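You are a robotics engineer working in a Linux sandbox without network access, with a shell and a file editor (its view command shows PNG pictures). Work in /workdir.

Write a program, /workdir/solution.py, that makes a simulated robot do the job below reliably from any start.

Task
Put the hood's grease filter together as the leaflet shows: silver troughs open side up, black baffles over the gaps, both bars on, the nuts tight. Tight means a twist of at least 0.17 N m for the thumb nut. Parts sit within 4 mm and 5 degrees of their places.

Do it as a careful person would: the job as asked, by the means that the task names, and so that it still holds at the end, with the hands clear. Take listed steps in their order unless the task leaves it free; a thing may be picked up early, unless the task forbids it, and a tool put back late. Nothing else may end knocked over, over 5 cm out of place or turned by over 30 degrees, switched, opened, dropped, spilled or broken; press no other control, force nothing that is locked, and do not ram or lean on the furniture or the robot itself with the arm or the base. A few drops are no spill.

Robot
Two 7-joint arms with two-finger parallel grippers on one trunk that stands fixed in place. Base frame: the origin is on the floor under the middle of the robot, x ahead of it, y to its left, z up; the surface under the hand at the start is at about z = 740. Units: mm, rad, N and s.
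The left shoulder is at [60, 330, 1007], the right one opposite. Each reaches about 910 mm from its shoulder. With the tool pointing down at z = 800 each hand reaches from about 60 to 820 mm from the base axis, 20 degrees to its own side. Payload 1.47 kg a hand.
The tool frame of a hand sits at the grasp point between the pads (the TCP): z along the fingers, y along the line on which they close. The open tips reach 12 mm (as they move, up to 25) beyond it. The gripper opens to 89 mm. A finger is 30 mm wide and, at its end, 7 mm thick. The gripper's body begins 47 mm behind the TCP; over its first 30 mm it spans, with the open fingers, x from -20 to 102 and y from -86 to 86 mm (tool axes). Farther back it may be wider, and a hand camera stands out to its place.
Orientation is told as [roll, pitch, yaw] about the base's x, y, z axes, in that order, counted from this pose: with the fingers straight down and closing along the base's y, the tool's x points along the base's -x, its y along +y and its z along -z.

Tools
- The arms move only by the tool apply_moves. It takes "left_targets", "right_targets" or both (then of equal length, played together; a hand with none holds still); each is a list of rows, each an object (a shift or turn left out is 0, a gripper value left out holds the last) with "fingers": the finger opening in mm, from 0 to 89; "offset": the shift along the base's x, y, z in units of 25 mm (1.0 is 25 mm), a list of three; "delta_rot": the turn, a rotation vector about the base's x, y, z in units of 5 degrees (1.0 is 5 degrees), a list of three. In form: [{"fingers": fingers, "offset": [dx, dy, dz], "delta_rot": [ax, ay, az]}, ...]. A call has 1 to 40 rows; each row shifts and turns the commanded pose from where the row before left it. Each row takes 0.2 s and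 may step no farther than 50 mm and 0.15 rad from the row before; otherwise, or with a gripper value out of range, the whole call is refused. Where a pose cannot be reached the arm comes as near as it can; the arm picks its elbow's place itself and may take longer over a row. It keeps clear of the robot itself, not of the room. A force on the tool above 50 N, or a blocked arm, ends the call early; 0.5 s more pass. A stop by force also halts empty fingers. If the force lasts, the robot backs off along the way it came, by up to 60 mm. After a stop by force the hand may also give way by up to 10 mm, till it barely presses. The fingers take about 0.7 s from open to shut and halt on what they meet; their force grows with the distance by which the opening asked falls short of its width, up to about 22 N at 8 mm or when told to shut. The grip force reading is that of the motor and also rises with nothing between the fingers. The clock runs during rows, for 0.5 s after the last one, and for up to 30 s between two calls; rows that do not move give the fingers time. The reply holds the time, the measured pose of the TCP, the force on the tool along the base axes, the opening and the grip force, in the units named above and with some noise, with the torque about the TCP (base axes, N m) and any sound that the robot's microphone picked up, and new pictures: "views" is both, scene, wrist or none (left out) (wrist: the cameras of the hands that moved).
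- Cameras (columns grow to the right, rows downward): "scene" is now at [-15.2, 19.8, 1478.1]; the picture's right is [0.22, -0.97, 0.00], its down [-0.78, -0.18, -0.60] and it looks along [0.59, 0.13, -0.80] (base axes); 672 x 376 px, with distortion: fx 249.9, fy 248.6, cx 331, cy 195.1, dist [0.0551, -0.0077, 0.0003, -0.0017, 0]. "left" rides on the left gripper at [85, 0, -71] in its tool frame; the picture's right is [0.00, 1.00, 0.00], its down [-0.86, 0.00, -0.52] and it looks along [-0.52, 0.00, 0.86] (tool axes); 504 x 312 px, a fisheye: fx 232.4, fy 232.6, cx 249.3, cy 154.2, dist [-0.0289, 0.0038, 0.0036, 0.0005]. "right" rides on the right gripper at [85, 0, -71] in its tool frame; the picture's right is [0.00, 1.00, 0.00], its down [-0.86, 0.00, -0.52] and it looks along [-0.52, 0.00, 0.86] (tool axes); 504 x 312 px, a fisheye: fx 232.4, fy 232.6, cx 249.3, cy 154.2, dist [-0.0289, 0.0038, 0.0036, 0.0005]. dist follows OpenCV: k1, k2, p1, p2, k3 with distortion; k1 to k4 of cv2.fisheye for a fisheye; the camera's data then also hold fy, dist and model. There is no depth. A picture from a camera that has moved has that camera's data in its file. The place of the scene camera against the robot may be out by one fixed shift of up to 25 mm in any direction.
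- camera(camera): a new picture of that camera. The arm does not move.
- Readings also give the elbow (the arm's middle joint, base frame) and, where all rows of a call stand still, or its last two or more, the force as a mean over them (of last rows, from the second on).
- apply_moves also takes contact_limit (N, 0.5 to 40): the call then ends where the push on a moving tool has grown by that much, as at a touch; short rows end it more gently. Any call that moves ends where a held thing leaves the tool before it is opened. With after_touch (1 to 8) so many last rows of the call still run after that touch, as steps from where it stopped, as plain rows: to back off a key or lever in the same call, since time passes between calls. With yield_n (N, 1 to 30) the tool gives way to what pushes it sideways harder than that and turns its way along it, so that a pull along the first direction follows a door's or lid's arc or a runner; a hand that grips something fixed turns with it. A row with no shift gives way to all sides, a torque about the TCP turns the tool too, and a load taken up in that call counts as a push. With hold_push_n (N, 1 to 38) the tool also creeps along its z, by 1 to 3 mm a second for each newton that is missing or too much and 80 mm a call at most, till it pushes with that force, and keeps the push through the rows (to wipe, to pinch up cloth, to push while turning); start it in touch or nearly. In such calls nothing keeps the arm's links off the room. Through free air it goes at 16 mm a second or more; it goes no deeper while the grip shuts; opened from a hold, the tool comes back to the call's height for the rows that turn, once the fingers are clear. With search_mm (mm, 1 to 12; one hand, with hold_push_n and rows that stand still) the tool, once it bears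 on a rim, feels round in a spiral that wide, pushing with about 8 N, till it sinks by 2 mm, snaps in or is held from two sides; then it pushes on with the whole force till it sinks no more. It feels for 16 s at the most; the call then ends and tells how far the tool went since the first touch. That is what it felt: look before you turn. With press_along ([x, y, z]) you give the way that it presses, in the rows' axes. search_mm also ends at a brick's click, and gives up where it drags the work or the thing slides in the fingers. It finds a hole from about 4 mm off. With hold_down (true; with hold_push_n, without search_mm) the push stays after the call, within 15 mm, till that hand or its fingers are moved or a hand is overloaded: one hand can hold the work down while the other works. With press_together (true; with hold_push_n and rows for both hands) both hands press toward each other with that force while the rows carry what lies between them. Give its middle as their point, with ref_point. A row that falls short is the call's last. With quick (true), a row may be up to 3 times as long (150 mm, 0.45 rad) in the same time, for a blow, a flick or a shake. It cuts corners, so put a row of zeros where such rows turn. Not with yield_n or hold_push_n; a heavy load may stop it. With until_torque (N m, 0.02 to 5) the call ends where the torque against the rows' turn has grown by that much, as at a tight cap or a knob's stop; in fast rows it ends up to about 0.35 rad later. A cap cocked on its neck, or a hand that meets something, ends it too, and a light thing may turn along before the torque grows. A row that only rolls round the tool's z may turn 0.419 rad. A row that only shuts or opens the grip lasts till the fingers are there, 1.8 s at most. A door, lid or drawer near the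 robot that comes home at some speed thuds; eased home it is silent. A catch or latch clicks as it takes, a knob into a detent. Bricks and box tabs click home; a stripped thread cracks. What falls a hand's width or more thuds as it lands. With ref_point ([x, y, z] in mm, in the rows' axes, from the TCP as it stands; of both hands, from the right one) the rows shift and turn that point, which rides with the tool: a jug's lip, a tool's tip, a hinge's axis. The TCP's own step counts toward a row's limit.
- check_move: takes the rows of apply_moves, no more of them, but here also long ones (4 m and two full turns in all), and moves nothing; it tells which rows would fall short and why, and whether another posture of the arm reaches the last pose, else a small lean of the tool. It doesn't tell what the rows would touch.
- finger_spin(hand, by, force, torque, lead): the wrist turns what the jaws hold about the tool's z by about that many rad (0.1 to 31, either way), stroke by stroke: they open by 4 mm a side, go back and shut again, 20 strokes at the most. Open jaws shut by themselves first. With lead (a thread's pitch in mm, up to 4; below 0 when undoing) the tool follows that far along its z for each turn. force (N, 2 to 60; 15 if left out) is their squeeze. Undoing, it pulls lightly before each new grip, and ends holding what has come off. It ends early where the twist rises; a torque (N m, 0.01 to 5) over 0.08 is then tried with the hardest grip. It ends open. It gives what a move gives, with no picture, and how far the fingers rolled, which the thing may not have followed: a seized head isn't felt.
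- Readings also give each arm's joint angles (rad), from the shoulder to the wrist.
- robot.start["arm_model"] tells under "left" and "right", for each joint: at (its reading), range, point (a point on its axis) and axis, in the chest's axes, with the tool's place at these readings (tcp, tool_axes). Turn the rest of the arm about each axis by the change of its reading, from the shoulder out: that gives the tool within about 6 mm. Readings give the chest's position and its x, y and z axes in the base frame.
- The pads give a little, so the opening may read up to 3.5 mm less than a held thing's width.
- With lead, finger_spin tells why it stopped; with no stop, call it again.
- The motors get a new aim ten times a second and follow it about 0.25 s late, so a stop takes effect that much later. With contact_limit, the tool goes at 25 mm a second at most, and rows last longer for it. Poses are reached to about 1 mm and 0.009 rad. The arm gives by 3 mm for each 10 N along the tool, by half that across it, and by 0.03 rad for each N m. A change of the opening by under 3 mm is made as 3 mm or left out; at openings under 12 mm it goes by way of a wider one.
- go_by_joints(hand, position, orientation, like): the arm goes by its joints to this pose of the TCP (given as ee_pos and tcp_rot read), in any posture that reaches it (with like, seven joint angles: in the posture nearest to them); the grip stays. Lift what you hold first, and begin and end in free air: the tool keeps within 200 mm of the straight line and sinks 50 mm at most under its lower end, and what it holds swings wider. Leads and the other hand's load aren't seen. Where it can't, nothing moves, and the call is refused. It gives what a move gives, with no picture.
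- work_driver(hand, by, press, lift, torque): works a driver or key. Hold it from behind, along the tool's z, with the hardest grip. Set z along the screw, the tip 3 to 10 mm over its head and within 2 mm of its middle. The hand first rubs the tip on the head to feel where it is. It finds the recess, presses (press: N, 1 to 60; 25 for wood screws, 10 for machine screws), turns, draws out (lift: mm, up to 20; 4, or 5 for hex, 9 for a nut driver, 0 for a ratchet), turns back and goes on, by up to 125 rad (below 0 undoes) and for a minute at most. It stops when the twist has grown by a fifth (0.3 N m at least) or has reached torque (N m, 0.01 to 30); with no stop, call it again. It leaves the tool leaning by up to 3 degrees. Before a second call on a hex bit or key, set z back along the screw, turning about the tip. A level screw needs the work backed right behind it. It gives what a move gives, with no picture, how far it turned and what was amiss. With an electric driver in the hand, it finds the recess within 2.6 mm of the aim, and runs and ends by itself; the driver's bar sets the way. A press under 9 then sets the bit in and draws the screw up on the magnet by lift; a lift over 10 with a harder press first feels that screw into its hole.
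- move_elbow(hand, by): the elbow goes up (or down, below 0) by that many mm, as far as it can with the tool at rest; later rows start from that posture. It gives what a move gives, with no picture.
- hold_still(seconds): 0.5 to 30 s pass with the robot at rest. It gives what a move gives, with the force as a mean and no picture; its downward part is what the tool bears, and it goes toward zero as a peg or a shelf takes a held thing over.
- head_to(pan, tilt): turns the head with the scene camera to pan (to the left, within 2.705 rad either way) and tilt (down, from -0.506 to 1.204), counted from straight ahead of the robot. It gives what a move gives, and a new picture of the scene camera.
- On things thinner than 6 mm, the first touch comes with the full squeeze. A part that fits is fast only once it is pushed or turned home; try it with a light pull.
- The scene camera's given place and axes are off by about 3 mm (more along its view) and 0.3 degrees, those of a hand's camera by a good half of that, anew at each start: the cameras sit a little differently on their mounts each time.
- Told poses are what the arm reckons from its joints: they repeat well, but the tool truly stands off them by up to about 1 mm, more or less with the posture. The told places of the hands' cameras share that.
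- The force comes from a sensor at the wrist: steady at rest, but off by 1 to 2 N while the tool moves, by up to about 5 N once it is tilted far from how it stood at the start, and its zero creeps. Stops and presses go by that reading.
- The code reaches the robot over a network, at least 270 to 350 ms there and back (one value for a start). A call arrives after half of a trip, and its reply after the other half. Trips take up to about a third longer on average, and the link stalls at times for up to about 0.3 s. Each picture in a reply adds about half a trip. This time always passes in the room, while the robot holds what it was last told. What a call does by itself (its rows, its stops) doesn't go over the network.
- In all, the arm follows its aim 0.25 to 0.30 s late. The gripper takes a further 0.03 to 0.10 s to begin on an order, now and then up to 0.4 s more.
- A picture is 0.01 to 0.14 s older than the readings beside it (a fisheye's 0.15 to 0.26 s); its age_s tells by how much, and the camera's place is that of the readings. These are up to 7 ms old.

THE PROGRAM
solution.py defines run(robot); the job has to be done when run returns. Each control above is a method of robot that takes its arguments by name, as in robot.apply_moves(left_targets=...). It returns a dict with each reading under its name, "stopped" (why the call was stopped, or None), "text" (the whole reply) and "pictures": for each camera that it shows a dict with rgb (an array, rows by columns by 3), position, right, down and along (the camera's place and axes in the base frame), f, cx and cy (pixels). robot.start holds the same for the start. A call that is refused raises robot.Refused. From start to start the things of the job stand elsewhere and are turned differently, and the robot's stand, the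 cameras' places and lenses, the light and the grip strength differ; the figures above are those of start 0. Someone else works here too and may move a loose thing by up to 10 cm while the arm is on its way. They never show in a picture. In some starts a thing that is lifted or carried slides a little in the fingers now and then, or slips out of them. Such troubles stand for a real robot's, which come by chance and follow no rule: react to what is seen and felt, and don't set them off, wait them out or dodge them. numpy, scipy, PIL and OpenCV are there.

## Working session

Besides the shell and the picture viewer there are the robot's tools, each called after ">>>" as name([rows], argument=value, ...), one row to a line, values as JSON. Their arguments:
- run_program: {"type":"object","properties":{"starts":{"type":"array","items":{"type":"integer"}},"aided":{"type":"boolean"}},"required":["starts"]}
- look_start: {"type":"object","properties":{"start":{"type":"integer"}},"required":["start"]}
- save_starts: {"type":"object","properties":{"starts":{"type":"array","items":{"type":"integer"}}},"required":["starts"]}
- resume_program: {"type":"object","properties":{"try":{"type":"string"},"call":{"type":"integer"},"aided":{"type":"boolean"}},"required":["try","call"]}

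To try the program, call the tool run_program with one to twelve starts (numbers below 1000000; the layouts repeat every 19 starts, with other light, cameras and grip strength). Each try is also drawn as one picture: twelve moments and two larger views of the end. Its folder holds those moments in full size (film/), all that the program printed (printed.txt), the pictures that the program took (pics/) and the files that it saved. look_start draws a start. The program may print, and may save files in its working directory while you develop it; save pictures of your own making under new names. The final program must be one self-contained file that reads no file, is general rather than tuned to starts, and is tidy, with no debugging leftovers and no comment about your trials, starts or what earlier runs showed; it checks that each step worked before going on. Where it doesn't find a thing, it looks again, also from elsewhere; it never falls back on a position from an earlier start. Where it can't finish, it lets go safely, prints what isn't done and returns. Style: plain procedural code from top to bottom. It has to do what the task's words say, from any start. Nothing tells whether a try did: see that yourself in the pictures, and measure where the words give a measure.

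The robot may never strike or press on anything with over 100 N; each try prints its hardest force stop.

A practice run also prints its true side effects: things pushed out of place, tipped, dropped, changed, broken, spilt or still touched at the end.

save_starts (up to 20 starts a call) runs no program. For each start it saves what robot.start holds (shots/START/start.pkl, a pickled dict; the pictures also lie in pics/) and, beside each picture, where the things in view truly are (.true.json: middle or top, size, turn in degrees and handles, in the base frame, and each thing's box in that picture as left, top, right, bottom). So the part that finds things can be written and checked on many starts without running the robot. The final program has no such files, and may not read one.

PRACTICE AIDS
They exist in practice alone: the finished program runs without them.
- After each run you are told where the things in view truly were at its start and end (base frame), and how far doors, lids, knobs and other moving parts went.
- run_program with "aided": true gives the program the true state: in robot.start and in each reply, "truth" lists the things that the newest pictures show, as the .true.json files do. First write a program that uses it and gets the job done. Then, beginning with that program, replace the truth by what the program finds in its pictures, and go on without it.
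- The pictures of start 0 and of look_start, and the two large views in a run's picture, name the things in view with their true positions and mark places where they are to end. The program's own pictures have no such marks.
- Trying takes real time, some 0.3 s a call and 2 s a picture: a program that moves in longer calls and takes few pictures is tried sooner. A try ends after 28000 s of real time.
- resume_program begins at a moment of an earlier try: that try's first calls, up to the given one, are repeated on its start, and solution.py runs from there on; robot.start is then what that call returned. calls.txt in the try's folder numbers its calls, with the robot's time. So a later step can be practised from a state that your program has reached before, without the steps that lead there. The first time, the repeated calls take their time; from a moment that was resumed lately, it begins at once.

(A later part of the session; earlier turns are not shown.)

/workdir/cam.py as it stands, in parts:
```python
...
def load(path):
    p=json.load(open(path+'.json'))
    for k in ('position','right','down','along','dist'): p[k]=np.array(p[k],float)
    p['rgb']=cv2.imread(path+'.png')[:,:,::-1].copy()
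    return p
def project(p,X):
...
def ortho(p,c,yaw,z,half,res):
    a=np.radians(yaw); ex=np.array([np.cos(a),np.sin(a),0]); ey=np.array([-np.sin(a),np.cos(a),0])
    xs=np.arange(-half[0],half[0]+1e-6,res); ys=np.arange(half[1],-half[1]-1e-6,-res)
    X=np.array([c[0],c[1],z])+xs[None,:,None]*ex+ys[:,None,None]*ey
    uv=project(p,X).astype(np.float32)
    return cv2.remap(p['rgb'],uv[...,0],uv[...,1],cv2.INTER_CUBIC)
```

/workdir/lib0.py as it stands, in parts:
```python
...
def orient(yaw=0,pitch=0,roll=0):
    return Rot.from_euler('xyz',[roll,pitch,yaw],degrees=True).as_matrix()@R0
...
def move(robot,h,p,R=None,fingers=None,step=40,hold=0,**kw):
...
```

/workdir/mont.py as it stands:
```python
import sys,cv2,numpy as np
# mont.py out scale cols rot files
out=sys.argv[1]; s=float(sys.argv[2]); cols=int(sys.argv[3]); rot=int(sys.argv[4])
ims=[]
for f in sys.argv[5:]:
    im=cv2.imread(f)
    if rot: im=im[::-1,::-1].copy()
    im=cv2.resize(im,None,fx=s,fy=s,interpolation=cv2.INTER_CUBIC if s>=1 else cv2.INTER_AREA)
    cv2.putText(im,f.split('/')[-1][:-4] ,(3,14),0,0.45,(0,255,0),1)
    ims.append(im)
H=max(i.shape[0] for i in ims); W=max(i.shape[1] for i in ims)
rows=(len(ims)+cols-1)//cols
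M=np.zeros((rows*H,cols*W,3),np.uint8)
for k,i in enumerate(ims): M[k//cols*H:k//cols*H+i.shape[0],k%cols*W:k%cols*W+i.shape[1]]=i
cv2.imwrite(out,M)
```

```bash
cd /workdir; grep -v '^right to \[ 360' runs/005_start1/printed.txt | head -80 | cut -c1-900; ls runs/005_start1/pics | grep png | tr '\n' ' '
```

```text
left to [ 400  400 1050] at [ 400.3  400.1 1049.7] rot err 0.002 F [0.3, 0.4, -0.4] w 88.7 stop None t 2.3
time: 5.0
left_ee_pos: [400.3, 399.6, 1049.7]
left_tcp_rot: [0.0, 0.0, 0.0]
left_wrist_force: [0.6, 0.1, 0.2]
left_ft_torque: [-0.02, 0.1, 0.0]
left_gripper_width: 88.7
left_finger_force: 0.0
left_joint angles: [0.693, -0.616, -0.674, 2.217, -0.374, 1.438, -2.974]
left_elbow: [-23.9, 442.0, 1269.9]
right_ee_pos: [359.3, -120.9, 800.0]
right_tcp_rot: [-0.002, 0.002, 0.002]
right_wrist_force: [0.3, -0.1, -0.4]
right_ft_torque: [0.02, 0.03, -0.01]
right_gripper_width: 88.7
right_finger_force: 0.0
right_joint angles: [1.794, -0.049, -1.196, 2.62, -0.091, 0.543, -2.466]
right_elbow: [107.1, -313.9, 1301.0]
right joints allow a turn about the tool's z of: [5.411, -1.222]
chest position: [-0.0, -0.0, 1007.0]
chest axes: [[1.0, 0.0, 0.0], [0.0, 1.0, 0.0001], [0.0, -0.0001, 1.0]]
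head pan, tilt: [-0.019, 0.897]
89 [360.1, -119.1, 752.4] 88.7 [0.4, 0.2, 0.1] stopped in row 22 (right hand): the force on the tool changed by as much as was asked; the commanded pose now lies on the row's line, as far along as the tool got
time: 12.5
left_ee_pos: [400.5, 399.8, 1049.7]
left_tcp_rot: [0.0, 0.0, 0.0]
left_wrist_force: [0.5, 0.4, 0.0]
left_ft_torque: [-0.06, 0.09, -0.01]
left_gripper_width: 88.7
left_finger_force: 0.1
left_joint angles: [0.693, -0.616, -0.674, 2.217, -0.374, 1.438, -2.974]
left_elbow: [-24.0, 442.0, 1270.1]
right_ee_pos: [360.1, -119.1, 752.4]
right_tcp_rot: [0.0, 0.0, 0.002]
right_wrist_force: [0.4, 0.2, 0.1]
right_ft_torque: [-0.03, 0.05, -0.01]
right_gripper_width: 88.7
right_finger_force: 0.1
right_joint angles: [1.618, 0.258, -0.923, 2.602, 0.51, 0.429, -2.902]
right_elbow: [97.1, -223.0, 1282.0]
right joints allow a turn about the tool's z of: [6.283, -0.349]
chest position: [-0.0, -0.0, 1007.0]
chest axes: [[1.0, 0.0, 0.0], [0.0, 1.0, 0.0], [0.0, 0.0, 1.0]]
head pan, tilt: [-0.019, 0.897]
stopped in row 22 (right hand): the force on the tool changed by as much as was asked; the commanded pose now lies on the row's line, as far along as the tool got
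    [360.2, -119.1, 752.4] [0.1, 0.1, 0.2]
60 [360.0, -120.0, 761.1] 60.0 [0.4, -0.3, 0.9] stopped in row 13 (right hand): the force on the tool changed by as much as was asked; the commanded pose now lies on the row's line, as far along as the tool got
    [359.9, -119.9, 761.1] [0.4, -0.3, 0.8]
45 [359.7, -119.6, 763.6] 44.8 [0.1, 0.2, 0.4] stopped in row 11 (right hand): the force on the tool changed by as much as was asked; the commanded pose now lies on the row's line, as far along as the tool got
    [359.7, -119.6, 763.6] [0.4, 0.3, 0.6]
38 [360.3, -118.9, 764.6] 38.0 [0.5, 0.1, 0.4] stopped in row 10 (right hand): the force on the tool changed by as much as was asked; the commanded pose now lies on the row's line, as far along as the tool got
    [360.4, -118.9, 764.6] [0.5, 0.2, 0.5]
30 [360.3, -119.9, 765.2] 30.0 [0.1, 0.1, 0.5] stopped in row 9 (right hand): the force on the tool changed by as much as was asked; the commanded pose now lies on the row's line, as far along as the tool got
    [360.3, -120.0, 765.2] [0.2, 0.1, 0.6]
20 [360.2, -120.7, 765.4] 19.9 [0.1, -0.2, 0.2] stopped in row 9 (right hand): the force on the tool changed by as much as was asked; the commanded pose now lies on the row's line, as far along as the tool got
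    [360.2, -120.7, 765.4] [0.1, -0.1, 0.3]
10 [360.4, -120.0, 765.0] 10.1 [0.4, 0.1, 0.4] stopped in row 9 (right hand): the force on the tool changed by as much as was asked; the commanded pose now lies on the row's line, as far along as the tool got
    [360.4, -120.0, 765.0] [0.2, 0.2, 0.6]
0 [359.9, -120.3, 764.4] 0.0 [0.1, 0.1, 0.4] stopped in row 9 (right hand): the force on the tool changed by as much as was asked; the commanded pose now lies on the row's line, as far along as the tool got
    [359.8, -120.2, 764.4] [0.0, 0.2, 0.4]
right to [ 400 -200  850] at [ 398.9 -199.8  849.5] rot err 0.007 F [0.0, 0.2, 0.1] w 88.7 stop None t 70.5
{'stopped': None, 'text': 'right hand would fall short: row 10 (row 10: the arm is stretched; short by 9.0 mm and 0.0 rad; no clear posture reaches the last pose from here)', 'right hand would fall short': 'row 10 (row 10: the arm is stretched; short by 9.0 mm and 0.0 rad; no clear posture reaches the last pose from here)', 'pictures': {}}
{'stopped': None, 'text': 'right hand would fall short: row 9, 10 (row 9: the arm is stretched; short by 33.0 mm and 0.105 rad; no clear posture reaches the last pose from here)', 'right hand would fall short': 'row 9, 10 (row 9: the arm is stretched; short by 33.0 mm and 0.105 rad; no clear posture reaches the last pose from here)', 'pictures': {}}
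{'stopped': None, 'text': 'every row is in reach', 'every row is in reach': '', 'pictures': {}}
{'stopped': None, 'text': 'right hand would fall short: row 9, 10 (row 9: the arm is stretched; short by 9.0 mm and 0.035 rad; no clear posture reaches the last pose from here; it does with the tool turned by [0.367, -0.367, 0.0] rad about the base axes)', 'right hand would fall short': 'row 9, 10 (row 9: the arm is stretched; short by 9.0 mm and 0.035 rad; no clear posture reaches the last pose from here; it does with the tool turned by [0.367, -0.367, 0.0] rad about the base axes)', 'pictures': {}}
right to [536.8 -84.1 800. ] at [537.2 -84.1 800.7] rot err 0.014 F [0.4, 0.3, 0.6] w 88.7 stop None t 73.9
[0.944, 0.51, -0.506, 1.937, 0.33, 0.789, -3.06] [188.1, -197.0, 1240.0]
right to [497.5 -91.1 800. ] at [498.1 -91.3 799.5] rot err 0.007 F [0.5, 0.3, 0.2] w 88.7 stop None t 75.7
[0.944, 0.379, -0.456, 2.122, 0.257, 0.686, -2.995] [167.8, -220.1, 1262.2]
right to [595.9 -73.7 800. ] at [595.8 -73.6 800.8] rot err 0.007 F [0.2, -0.2, 0.2] w 88.7 stop None t 77.7
[0.696, 0.635, -0.302, 1.679, 0.243, 0.867, -3.021] [234.0, -205.0, 1212.9]
right to [650.5 -37.7 810. ] at [650.6 -37.5 809.6] rot err 0.007 F [0.5, 0.2, 0.2] w 88.7 stop None t 79.5
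[0.644, 0.84, -0.272, 1.295, 0.229, 1.037, -2.971] [270.0, -190.0, 1164.9]
right to [507.3 -89.3 800. ] at [506.8 -88.5 800. ] rot err 0.006 F [-0.1, 0.5, -0.1] w 88.7 stop None t 83.3
[1.101, 0.449, -0.632, 2.075, 0.394, 0.73, -1.527] [162.0, -197.1, 1252.9]
right to [595.9 -73.7 800. ] at [596.4 -73.6 800. ] rot err 0.008 F [0.2, -0.6, 0.2] w 88.7 stop None t 85.2
[0.916, 0.705, -0.574, 1.663, 0.457, 0.916, -1.583] [219.0, -170.0, 1202.1]
right to [684.6 -58.1 800. ] at [685.2 -58.4 800.7] rot err 0.004 F [0.3, 0.1, 0.7] w 88.7 stop None t 87.3
[0.691, 0.998, -0.496, 1.103, 0.457, 1.145, -1.543] [284.9, -176.0, 1127.2]
right to [ 607.  -136.7  800. ] at [ 607.4 -136.8  799.7] rot err 0.009 F [0.1, 0.2, 0.2] w 88.7 stop None t 90.1
000_left.png 000_right.png 000_scene.png 005_right.png 011_right.png 017_right.png 023_right.png 029_right.png 035_right.png 041_right.png 047_right.png 059_right.png 061_right.png 064_right.png 066_right.png 069_right.png 071_right.png 073_right.png 076_right.png 078_right.png 080_right.png 083_right.png 085_right.png 088_right.png 090_right.png 092_right.png 095_right.png 097_right.png 099_right.png 102_right.png 104_right.png 106_right.png 109_right.png 111_right.png 
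```

```bash
cd /workdir; P=runs/005_start1/pics; python3 mont.py tmp/a.png 1.5 2 0 $P/061_right.png $P/069_right.png $P/071_right.png $P/076_right.png $P/080_right.png $P/085_right.png; python3 mont.py tmp/b.png 1.5 2 0 $P/088_right.png $P/095_right.png $P/097_right.png $P/099_right.png $P/102_right.png $P/106_right.png
```

```text
(no output)
```

View /workdir/tmp/a.png

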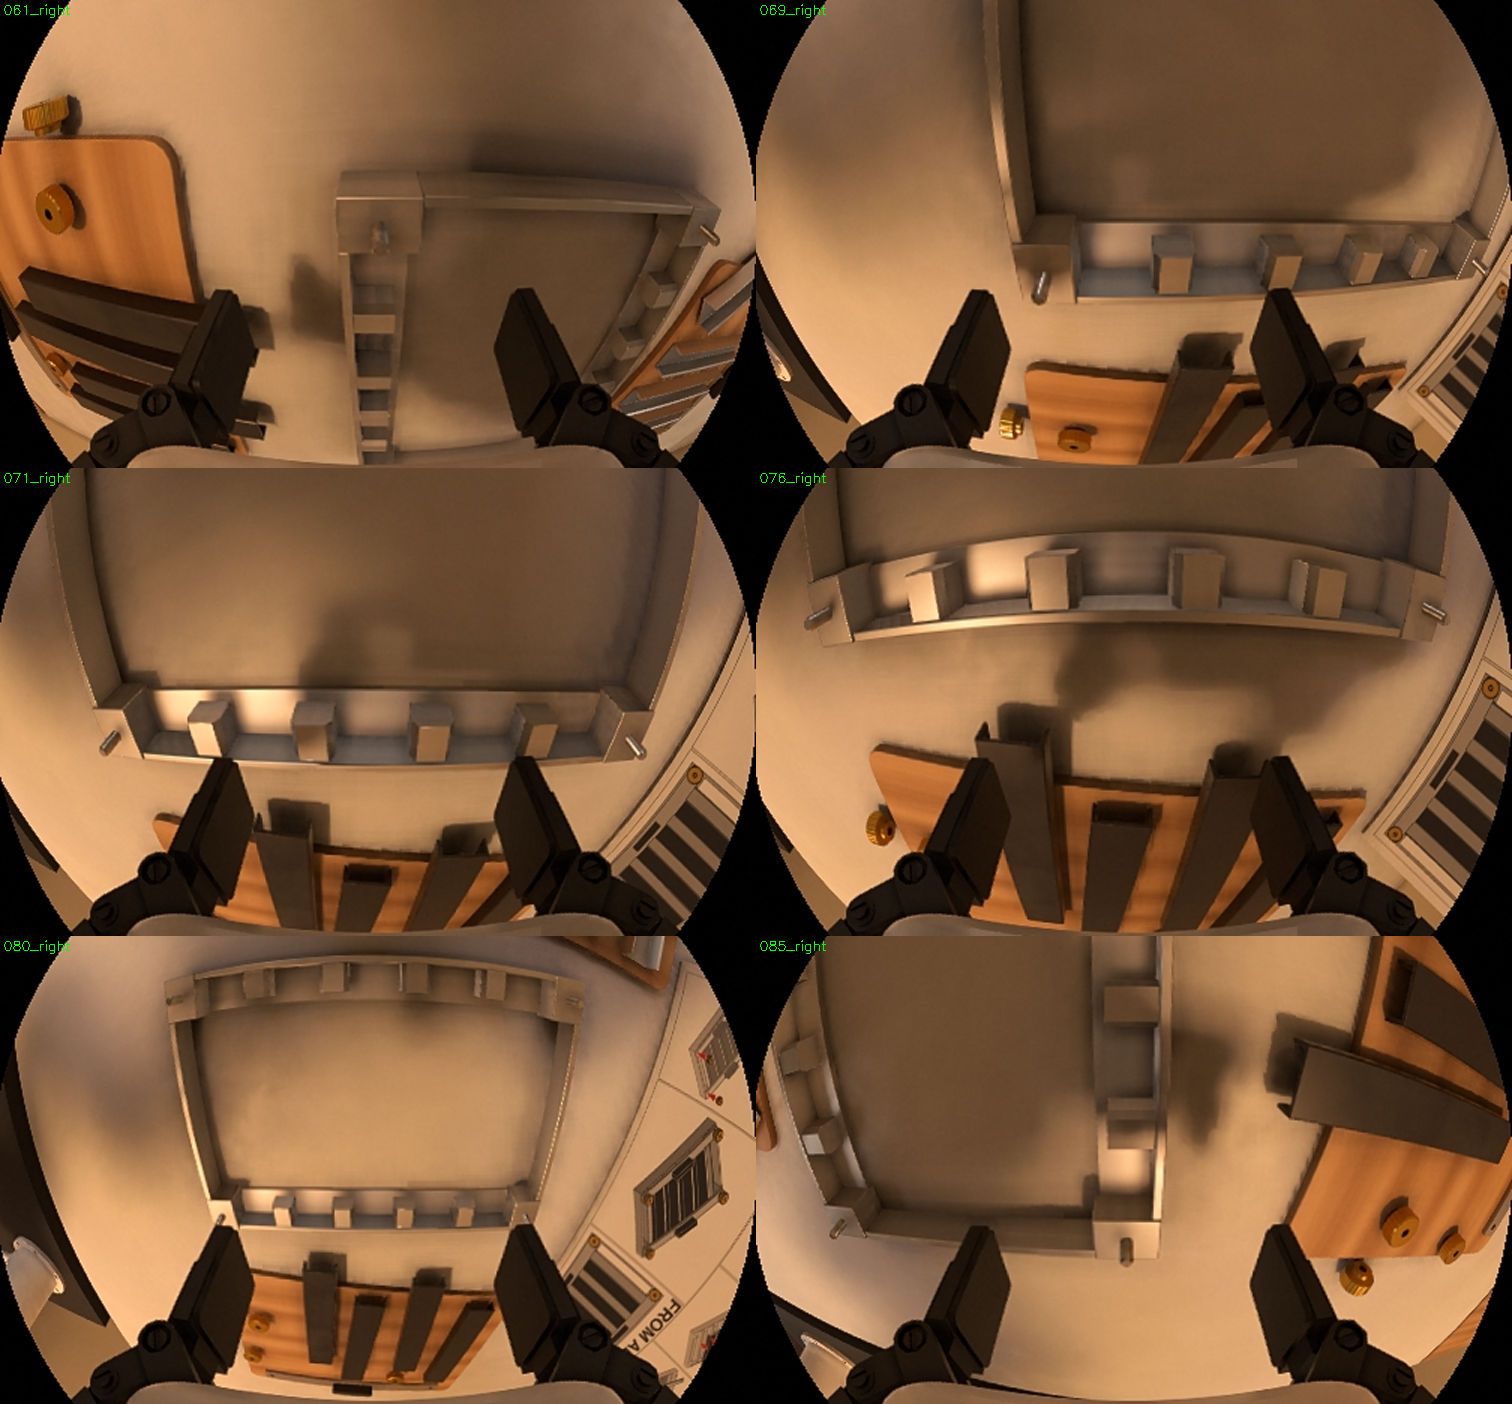

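View /workdir/tmp/b.png

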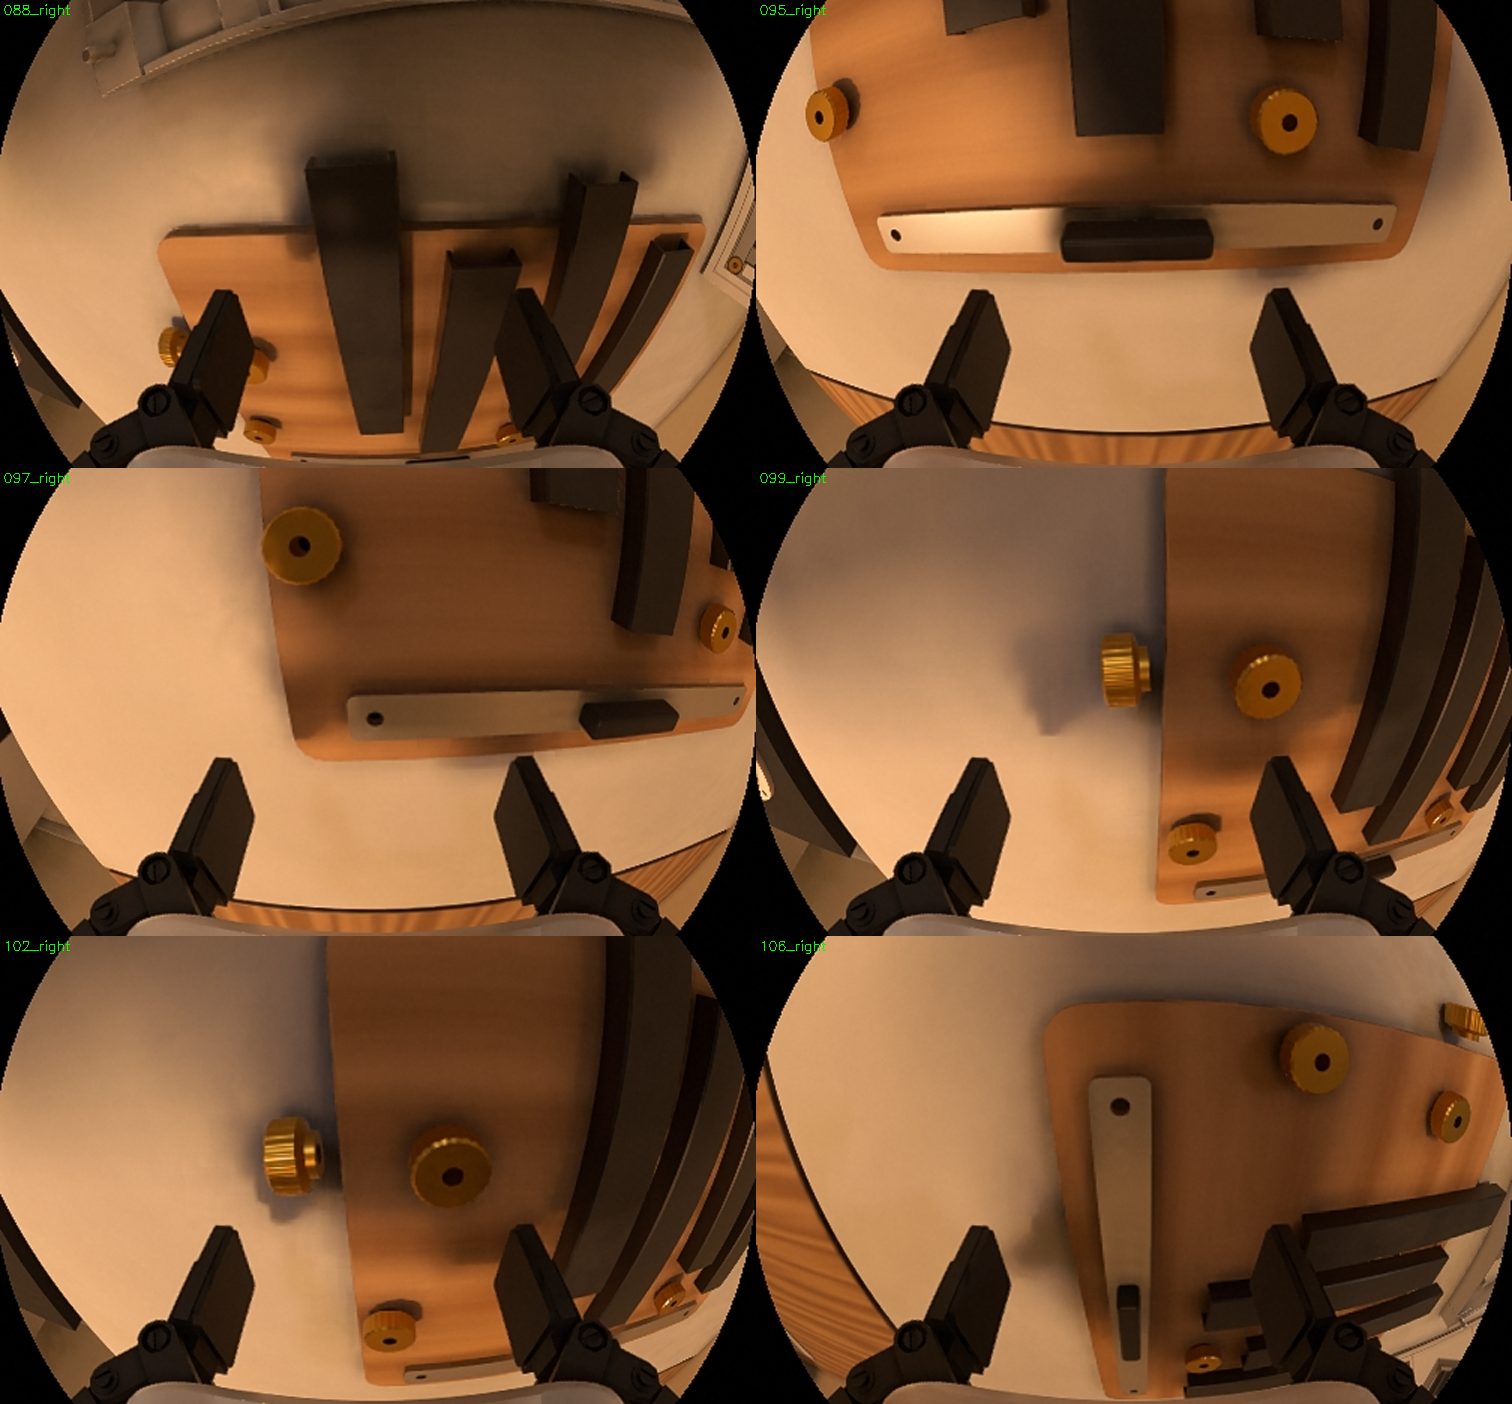

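```bash
cd /workdir; python3 - <<'E'
from cam import *
P='/workdir/runs/005_start1/pics/'
def grid(o,half,res,st):
    for x in np.arange(-(half[0]//st)*st,half[0]+1,st):
        u=int((x+half[0])/res); cv2.line(o,(u,0),(u,8),(0,255,0),1); cv2.putText(o,'%d'%x,(u-8,20),0,0.35,(0,255,0),1)
    for y in np.arange(-(half[1]//st)*st,half[1]+1,st):
        v=int((half[1]-y)/res); cv2.line(o,(0,v),(8,v),(0,255,0),1); cv2.putText(o,'%d'%y,(10,v+4),0,0.35,(0,255,0),1)
    return o
a=np.radians(10)
def F(x,y): return (581+x*np.cos(a)-y*np.sin(a),11+x*np.sin(a)+y*np.cos(a))
ims=[]
for n,z in [('076_right',764),('071_right',764),('069_right',764)]:
    ims.append(grid(ortho(load(P+n),F(0,-80),10,z,(140,26),0.2),(140,26),0.2,10))
ims.append(grid(ortho(load(P+'095_right'),(623,-420),1,751,(140,18),0.2),(140,18),0.2,10))
ims.append(grid(ortho(load(P+'095_right'),(623,-420),1,770,(140,18),0.2),(140,18),0.2,10))
o=np.vstack(ims)
cv2.imwrite('/workdir/tmp/a.png',cv2.convertScaleAbs(o[:,:,::-1],alpha=1.3))
E
P=runs/005_start1/pics; python3 mont.py tmp/b.png 0.7 4 0 $P/005_right.png $P/011_right.png $P/017_right.png $P/023_right.png $P/029_right.png $P/035_right.png $P/041_right.png $P/047_right.png
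```

```text
(no output)
```

View /workdir/tmp/a.png

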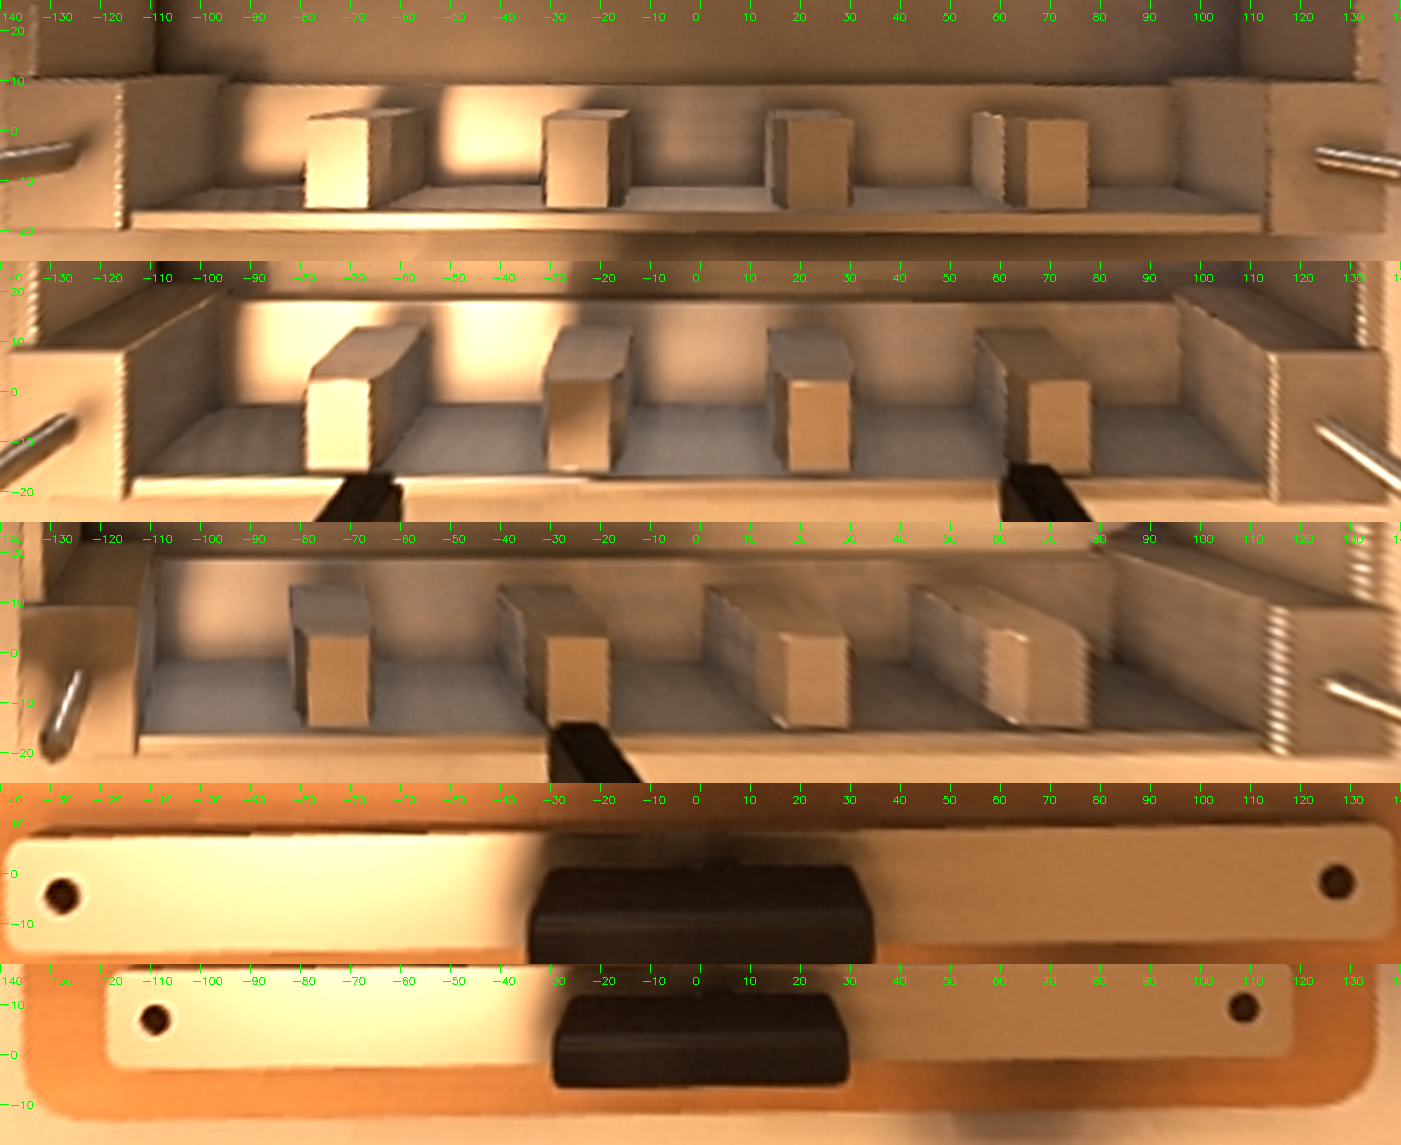

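View /workdir/tmp/b.png

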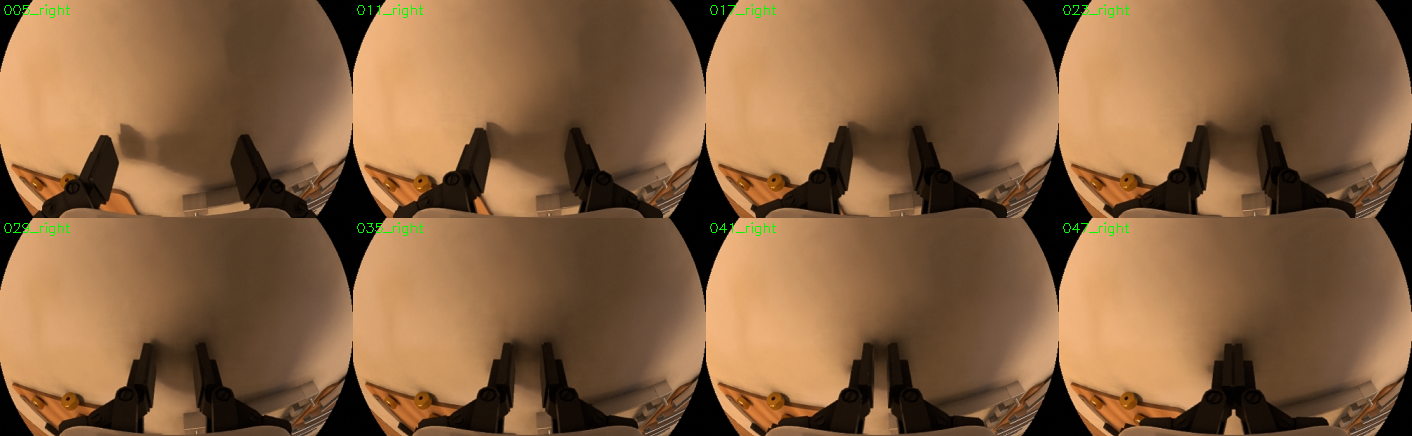

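```bash
cd /workdir; cat > calib_dims.py <<'E'
from cam import *
from scipy.spatial.transform import Rotation as Rot
import sys
def prep(p):
    p['log']=cv2.GaussianBlur(np.log(p['rgb'].astype(np.float32)+25),(0,0),0.6)
    m=np.ones(p['rgb'].shape[:2],np.uint8)
    for poly in ([(140,188),(160,188),(173,230),(160,292),(40,312),(55,285),(90,255),(110,245)],[(338,188),(360,188),(395,245),(412,255),(450,285),(465,312),(345,292),(325,230)]):
        cv2.fillPoly(m,[np.array(poly,np.int32)],0)
    m[292:]=0
    yy,xx=np.mgrid[:312,:504]; m[np.hypot(xx-251.5,yy-155.5)>246]=0; m[:3]=0; m[:,:3]=0; m[:,-3:]=0
    p['mask']=m; return p
def seg(a,b,n):
    a=np.array(a,float);b=np.array(b,float); s=(np.arange(n)+0.5)/n; s=0.5+(s-0.5)*0.9
    return a+s[:,None]*(b-a), np.tile((b-a)/np.linalg.norm(b-a),(n,1))
def circ(c,r,n):
    a=np.arange(n)*2*np.pi/n
    return np.array(c)+r*np.stack([np.cos(a),np.sin(a),0*a],1), np.stack([-np.sin(a),np.cos(a),0*a],1)
def mirror(E):
    P=np.vstack([e[0] for e in E]);T=np.vstack([e[1] for e in E])
    S=[np.array([a,b,1]) for a in(1,-1) for b in (1,-1)]
    return np.vstack([P*s for s in S]),np.vstack([T*s for s in S])
def mbox(B):
    out=[]
    for lo,hi in B:
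        for a in (1,-1):
            for b in (1,-1):
                s=np.array([a,b,1]); out.append([np.minimum(lo*s,hi*s),np.maximum(lo*s,hi*s)])
    return np.array(out,float)
def frame(d):
    X,Y,H,xi,yi,bx,by,ly,lz,pitch,tw,ty0,ty1,tz,bw,Hr=[d[k] for k in 'X Y H xi yi bx by ly lz pitch tw ty0 ty1 tz bw Hr'.split()]
    E=[seg((0,Y,Hr),(bx,Y,Hr),20),seg((0,yi,Hr),(bx,yi,Hr),20),seg((X,0,Hr),(X,by,Hr),12),seg((xi,0,Hr),(xi,by,Hr),12),
       seg((bx,by,H),(X,by,H),5),seg((bx,by,H),(bx,Y,H),6),seg((bx,Y,H),(X,Y,H),5),seg((X,by,H),(X,Y,H),6),
       seg((0,ly,lz),(bx,ly,lz),20),seg((0,yi,lz),(bx,yi,lz),20),seg((xi,0,0),(xi,by,0),12),seg((0,Y,0),(X,Y,0),20),seg((X,0,0),(X,Y,0),15),
       seg((bx,by,lz),(bx,by,H),4),seg((bx,by,lz),(bx,yi,lz),4),seg((X,Y,0),(X,Y,H),4)]
    B=[((0,yi,0),(X,Y,Hr)),((xi,0,0),(X,Y,Hr)),((bx,by,0),(X,Y,H)),((0,ly,0),(X,Y,lz))]
    for c in (pitch/2,pitch*1.5):
        E+=[seg((c-tw,ty0,tz),(c-tw,ty1,tz),4),seg((c+tw,ty0,tz),(c+tw,ty1,tz),4),seg((c-tw,ty0,tz),(c+tw,ty0,tz),3),seg((c-tw,ty1,tz),(c+tw,ty1,tz),3),
            seg((c-bw,ty0,lz),(c+bw,ty0,lz),3),seg((c-bw,ty0,lz),(c-bw,ty1,lz),4),seg((c+bw,ty0,lz),(c+bw,ty1,lz),4)]
        B+=[((c-tw,ty0,0),(c+tw,ty1,tz)),((c-bw,ty0,0),(c+bw,ty1,tz-7))]
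    return mirror(E)+(mbox([(np.array(a),np.array(b)) for a,b in B]),)
def bar(d):
    X,Y,Z,hx,hr,gx,gy,gz=[d[k] for k in 'X Y Z hx hr gx gy gz'.split()]
    E=[seg((0,Y,Z),(X,Y,Z),20),seg((X,0,Z),(X,Y-2,Z),3),circ((hx,0,Z),hr,10),seg((0,gy,gz),(gx,gy,gz),6),seg((gx,0,gz),(gx,gy,gz),2),seg((0,gy,Z),(gx,gy,Z),6),seg((gx,0,Z),(gx,gy,Z),2),seg((gx,gy,Z),(gx,gy,gz),4),seg((0,Y,0),(X,Y,0),20)]
    return mirror(E)+(mbox([(np.array((0,0,0)),np.array((X,Y,Z))),(np.array((0,0,0)),np.array((gx,gy,gz)))]),)
def vis(P,eye,B):
    D=eye-P; D=np.where(np.abs(D)<1e-9,1e-9,D)
    a=(B[None,:,0]+0.05-P[:,None])/D[:,None]; b=(B[None,:,1]-0.05-P[:,None])/D[:,None]
    t0=np.minimum(a,b).max(2); t1=np.maximum(a,b).min(2)
    return ~((t0<t1)&(t1>0)&(t0<1)).any(1)
def peaks(p,uv,n,r):
    s=np.arange(-r-1,r+1.01,0.5); t=np.stack([n[:,1],-n[:,0]],1); acc=0
    for k in (-1.5,0,1.5):
        q=(uv[:,None]+s[None,:,None]*n[:,None]+k*t[:,None]).astype(np.float32)
        acc=acc+cv2.remap(p['log'],q[...,0],q[...,1],cv2.INTER_CUBIC,borderMode=cv2.BORDER_REPLICATE)/3
    g=np.sqrt(((acc[:,2:]-acc[:,:-2])**2).mean(2)); s=s[1:-1]
    a,b,c=g[:,:-2],g[:,1:-1],g[:,2:]
    pk=(b>a)&(b>=c); off=s[None,1:-1]+np.where(pk,0.25*(a-c)/np.minimum(a-2*b+c,-1e-9),0)
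    return off,pk*b*b/(b*b+0.025**2)
def solve(pics,build,d,pose0,free,camfree=True,draw=None):
    names=list(free); x=np.zeros(12+len(names))
    pri=np.array([3,3,1,.002,.002,.03]+([1.7]*3+[.003]*3 if camfree else [1e-4]*3+[1e-7]*3)+[3]*len(names))
    def geo(x):
        dd=dict(d); dd.update({k:d[k]+x[12+i] for i,k in enumerate(names)})
        P,T,B=build(dd); R=Rot.from_rotvec(x[3:6]).as_matrix()@pose0[0]; t=pose0[1]+x[:3]
        out=[]
        for p in pics:
            C=np.stack([p['right'],p['down'],p['along']],1); q=dict(p); q['position']=p['position']+C@x[6:9]
            C=C@Rot.from_rotvec(x[9:12]).as_matrix(); q['right'],q['down'],q['along']=C.T
            out.append(q)
        return P,T,B,R,t,out,dd
    for sg in [3,3,2,2,1.5,1.5,1,1,1,.8,.8,.8,.8]:
        P,T,B,R,t,Q,dd=geo(x); W=P@R.T+t; Hs=np.diag(1/pri**2); g=-x/pri**2
        pert=[]
        for j in range(len(x)):
            y=x.copy(); y[j]+=pri[j]*1e-2; a=geo(y); pert.append((a[0]@a[3].T+a[4],a[5]))
        sc=[]
        for k,q in enumerate(Q):
            uv=project(q,W); ui=np.clip(np.round(uv).astype(int),0,[503,311])
            ok=(q['mask'][ui[:,1],ui[:,0]]>0)&vis(P,R.T@(q['position']-t),B)
            tg=project(q,W+T@R.T*.1)-uv; tg/=np.linalg.norm(tg,axis=1)[:,None]; n=np.stack([-tg[:,1],tg[:,0]],1)
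            if ok.sum()<3: continue
            off,w=peaks(q,uv[ok],n[ok],8); e=w*np.exp(-off**2/2/sg**2); tot=e.sum(1); r=(e*off).sum(1)/(tot+1e-9); wt=tot/(tot+.15)
            J=np.stack([((project(a[1][k],a[0][ok])-uv[ok])*n[ok]).sum(1)/(pri[j]*1e-2) for j,a in enumerate(pert)],1)
            Hs+=J.T@(J*wt[:,None]); g+=J.T@(wt*r); sc.append(e.max(1).mean())
            q['pts']=uv[ok]
        x+=np.linalg.solve(Hs,g)
    sd=np.sqrt(np.diag(np.linalg.inv(Hs)))
    print('t',t.round(2),'yaw',np.degrees(np.arctan2(R[1,0],R[0,0])).round(2),'cam',x[6:9].round(2),np.degrees(x[9:12]).round(2),'score',np.round(sc,2))
    print({k:'%.2f+-%.2f'%(dd[k],sd[12+i]) for i,k in enumerate(names)})
    return dd,(R,t),Q
if __name__=='__main__':
    P='runs/005_start1/pics/'
    pics=[prep(load(P+'%03d_right'%n)) for n in (59,61,64,66,69,71,73,76,78,80,83,85,88)]
    d=dict(X=135,Y=100,H=24,xi=132,yi=97,bx=112,by=70,ly=70,lz=3,pitch=47.5,tw=6,ty0=76,ty1=95,tz=22,bw=8,Hr=24)
    dd,ps,Q=solve(pics,frame,d,(Rot.from_euler('z',10,degrees=True).as_matrix(),np.array([581,11,740.])),[k for k in d if k not in('X','Y')])
    ims=[]
    for q in (Q[1],Q[5],Q[7],Q[9]):
        im=cv2.resize(q['rgb'],None,fx=2,fy=2,interpolation=cv2.INTER_CUBIC)
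        for u in q['pts']: im[int(u[1]*2+1),int(u[0]*2+1)]=(0,255,0)
        ims.append(im)
    cv2.imwrite('tmp/a.png',np.vstack([ims[1][150:450],ims[2][:300],ims[0][200:]])[:,:,::-1])
    pics=[dict(prep(load(P+'%03d_right'%n))) for n in (92,95,97,106,109,102)]
    C0=np.stack([Q[0]['right'],Q[0]['down'],Q[0]['along']],1); p0=load(P+'059_right'); C1=np.stack([p0['right'],p0['down'],p0['along']],1)
    dt=C1.T@(Q[0]['position']-p0['position']); dR=C1.T@C0
    for p in pics:
        C=np.stack([p['right'],p['down'],p['along']],1); p['position']=p['position']+C@dt; p['right'],p['down'],p['along']=(C@dR).T
    d=dict(X=134,Y=11,Z=4,hx=124,hr=3.3,gx=30,gy=6,gz=22)
    solve(pics,bar,d,(Rot.from_euler('z',1,degrees=True).as_matrix(),np.array([623,-420,748.])),[k for k in d if k not in ('X',)],camfree=False)
E
python3 calib_dims.py
```

```text
t [581.39  10.99 740.55] yaw 9.71 cam [ 0.35 -1.09  1.8 ] [-0.05  0.05  0.13] score [0.78 0.77 0.78 0.7  0.78 0.72 0.77 0.76 0.83 0.79 0.79 0.76 0.73]
{'H': '23.56+-0.13', 'xi': '130.31+-0.06', 'yi': '96.03+-0.04', 'bx': '112.01+-0.07', 'by': '70.01+-0.07', 'ly': '72.10+-0.04', 'lz': '3.22+-0.13', 'pitch': '48.00+-0.03', 'tw': '6.13+-0.04', 'ty0': '77.11+-0.06', 'ty1': '95.47+-0.08', 'tz': '21.35+-0.13', 'bw': '8.03+-0.07', 'Hr': '22.51+-0.12'}
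t [ 623.62 -420.63  747.98] yaw 1.39 cam [0. 0. 0.] [-0. -0.  0.] score [0.78 0.77 0.73 0.89 0.88 0.83]
{'Y': '11.19+-0.05', 'Z': '4.90+-0.15', 'hx': '123.41+-0.14', 'hr': '3.14+-0.08', 'gx': '28.93+-0.10', 'gy': '5.32+-0.06', 'gz': '20.41+-0.19'}
```

View /workdir/tmp/a.png

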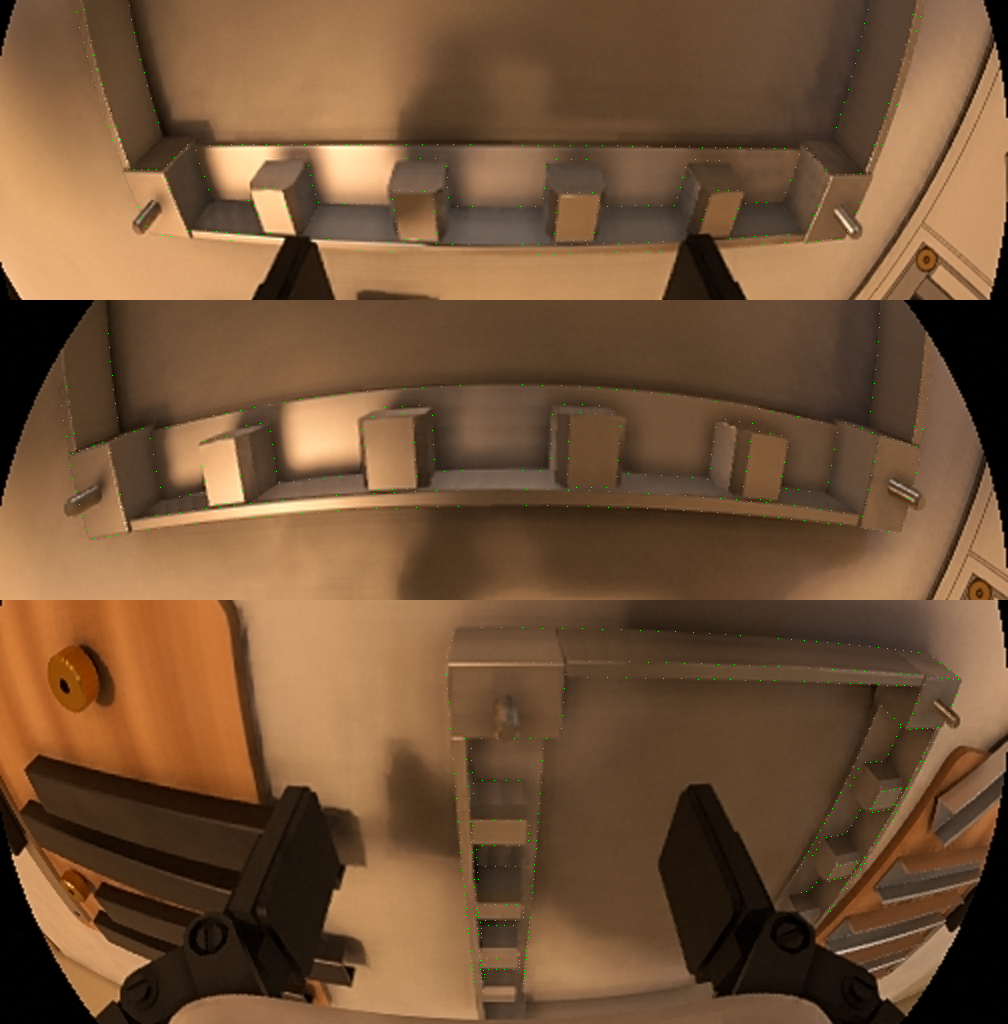

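```bash
cd /workdir; cat > exp3.py <<'E'
def run(robot):
    S.r=robot.start
    move(robot,'right',[400,-400,1050],orient(-30))
    move(robot,'left',[600,100,860],orient(90))
    r=S.r
    cum=np.zeros(3); cy=0
    p0=np.array(r['left_ee_pos']); y0=r['left_tcp_rot'][2]
    rng=np.random.default_rng(0)
    steps=[(0,0,0,0)]*2+[(0.3,0,0,0)]*4+[(0,0.3,0,0)]*4+[(0,0,0,0.1)]*4+[(0,0,-5,0)]*4+[(0,0,20,0),(0,0,-20,0),(0,0,20,0),(0,0,-20,0),(-1,0,0,0),(0,-1,0,0),(0,0,0,-.4),(0,0,0,0)]
    for s in steps:
        r=robot.apply_moves(left_targets=[{'offset':[s[0]/25,s[1]/25,s[2]/25],'delta_rot':[0,0,s[3]/5]}])
        cum+=s[:3]; cy+=s[3]
        print(s,'err',np.round(np.array(r['left_ee_pos'])-p0-cum,1),np.round(np.array(r['left_tcp_rot'])-[0,0,y0+np.radians(cy)],3),r['left_joint angles'])
    S.r=r
    pic=robot.camera(camera='left')['pictures']['left']; print({k:v for k,v in pic.items() if k!='rgb'}, r['left_ee_pos'],r['left_tcp_rot'])
    # drag the frame
    T=[t for t in robot.start['truth'] if t['name']=='filter frame'][0]
    c=np.array(T['centre'][:2]); a=np.radians(T['yaw']-180)
    def F(x,y,z): return [c[0]+x*np.cos(a)-y*np.sin(a),c[1]+x*np.sin(a)+y*np.cos(a),z]
    yaw=np.degrees(a)+90
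    move(robot,'left',F(-132.5,0,830),orient(yaw),fingers=25)
    move(robot,'left',F(-132.5,0,770),orient(yaw),contact_limit=5)
    move(robot,'left',F(-132.5,0,770),orient(yaw),fingers=0,hold=4)
    for i in range(6):
        r=robot.apply_moves(left_targets=[{'offset':[-5/25,0,0]}]*4); S.r=r
        print(r['left_ee_pos'],r['left_wrist_force'],r['left_ft_torque'],r['left_gripper_width'])
    r=robot.apply_moves(left_targets=[{'offset':[0,0,1/25]}]*4+[{}]*3); S.r=r
    print(r['left_ee_pos'],r['left_wrist_force'],r['left_ft_torque'],r['left_gripper_width'])
    r=robot.apply_moves(left_targets=[{'offset':[0,0,-1/25]}]*4+[{'fingers':25}]+[{'offset':[0,0,1]}]*3); S.r=r
    robot.camera(camera='scene')
E
cat lib0.py exp3.py > solution.py
```

```text
(no output)
```

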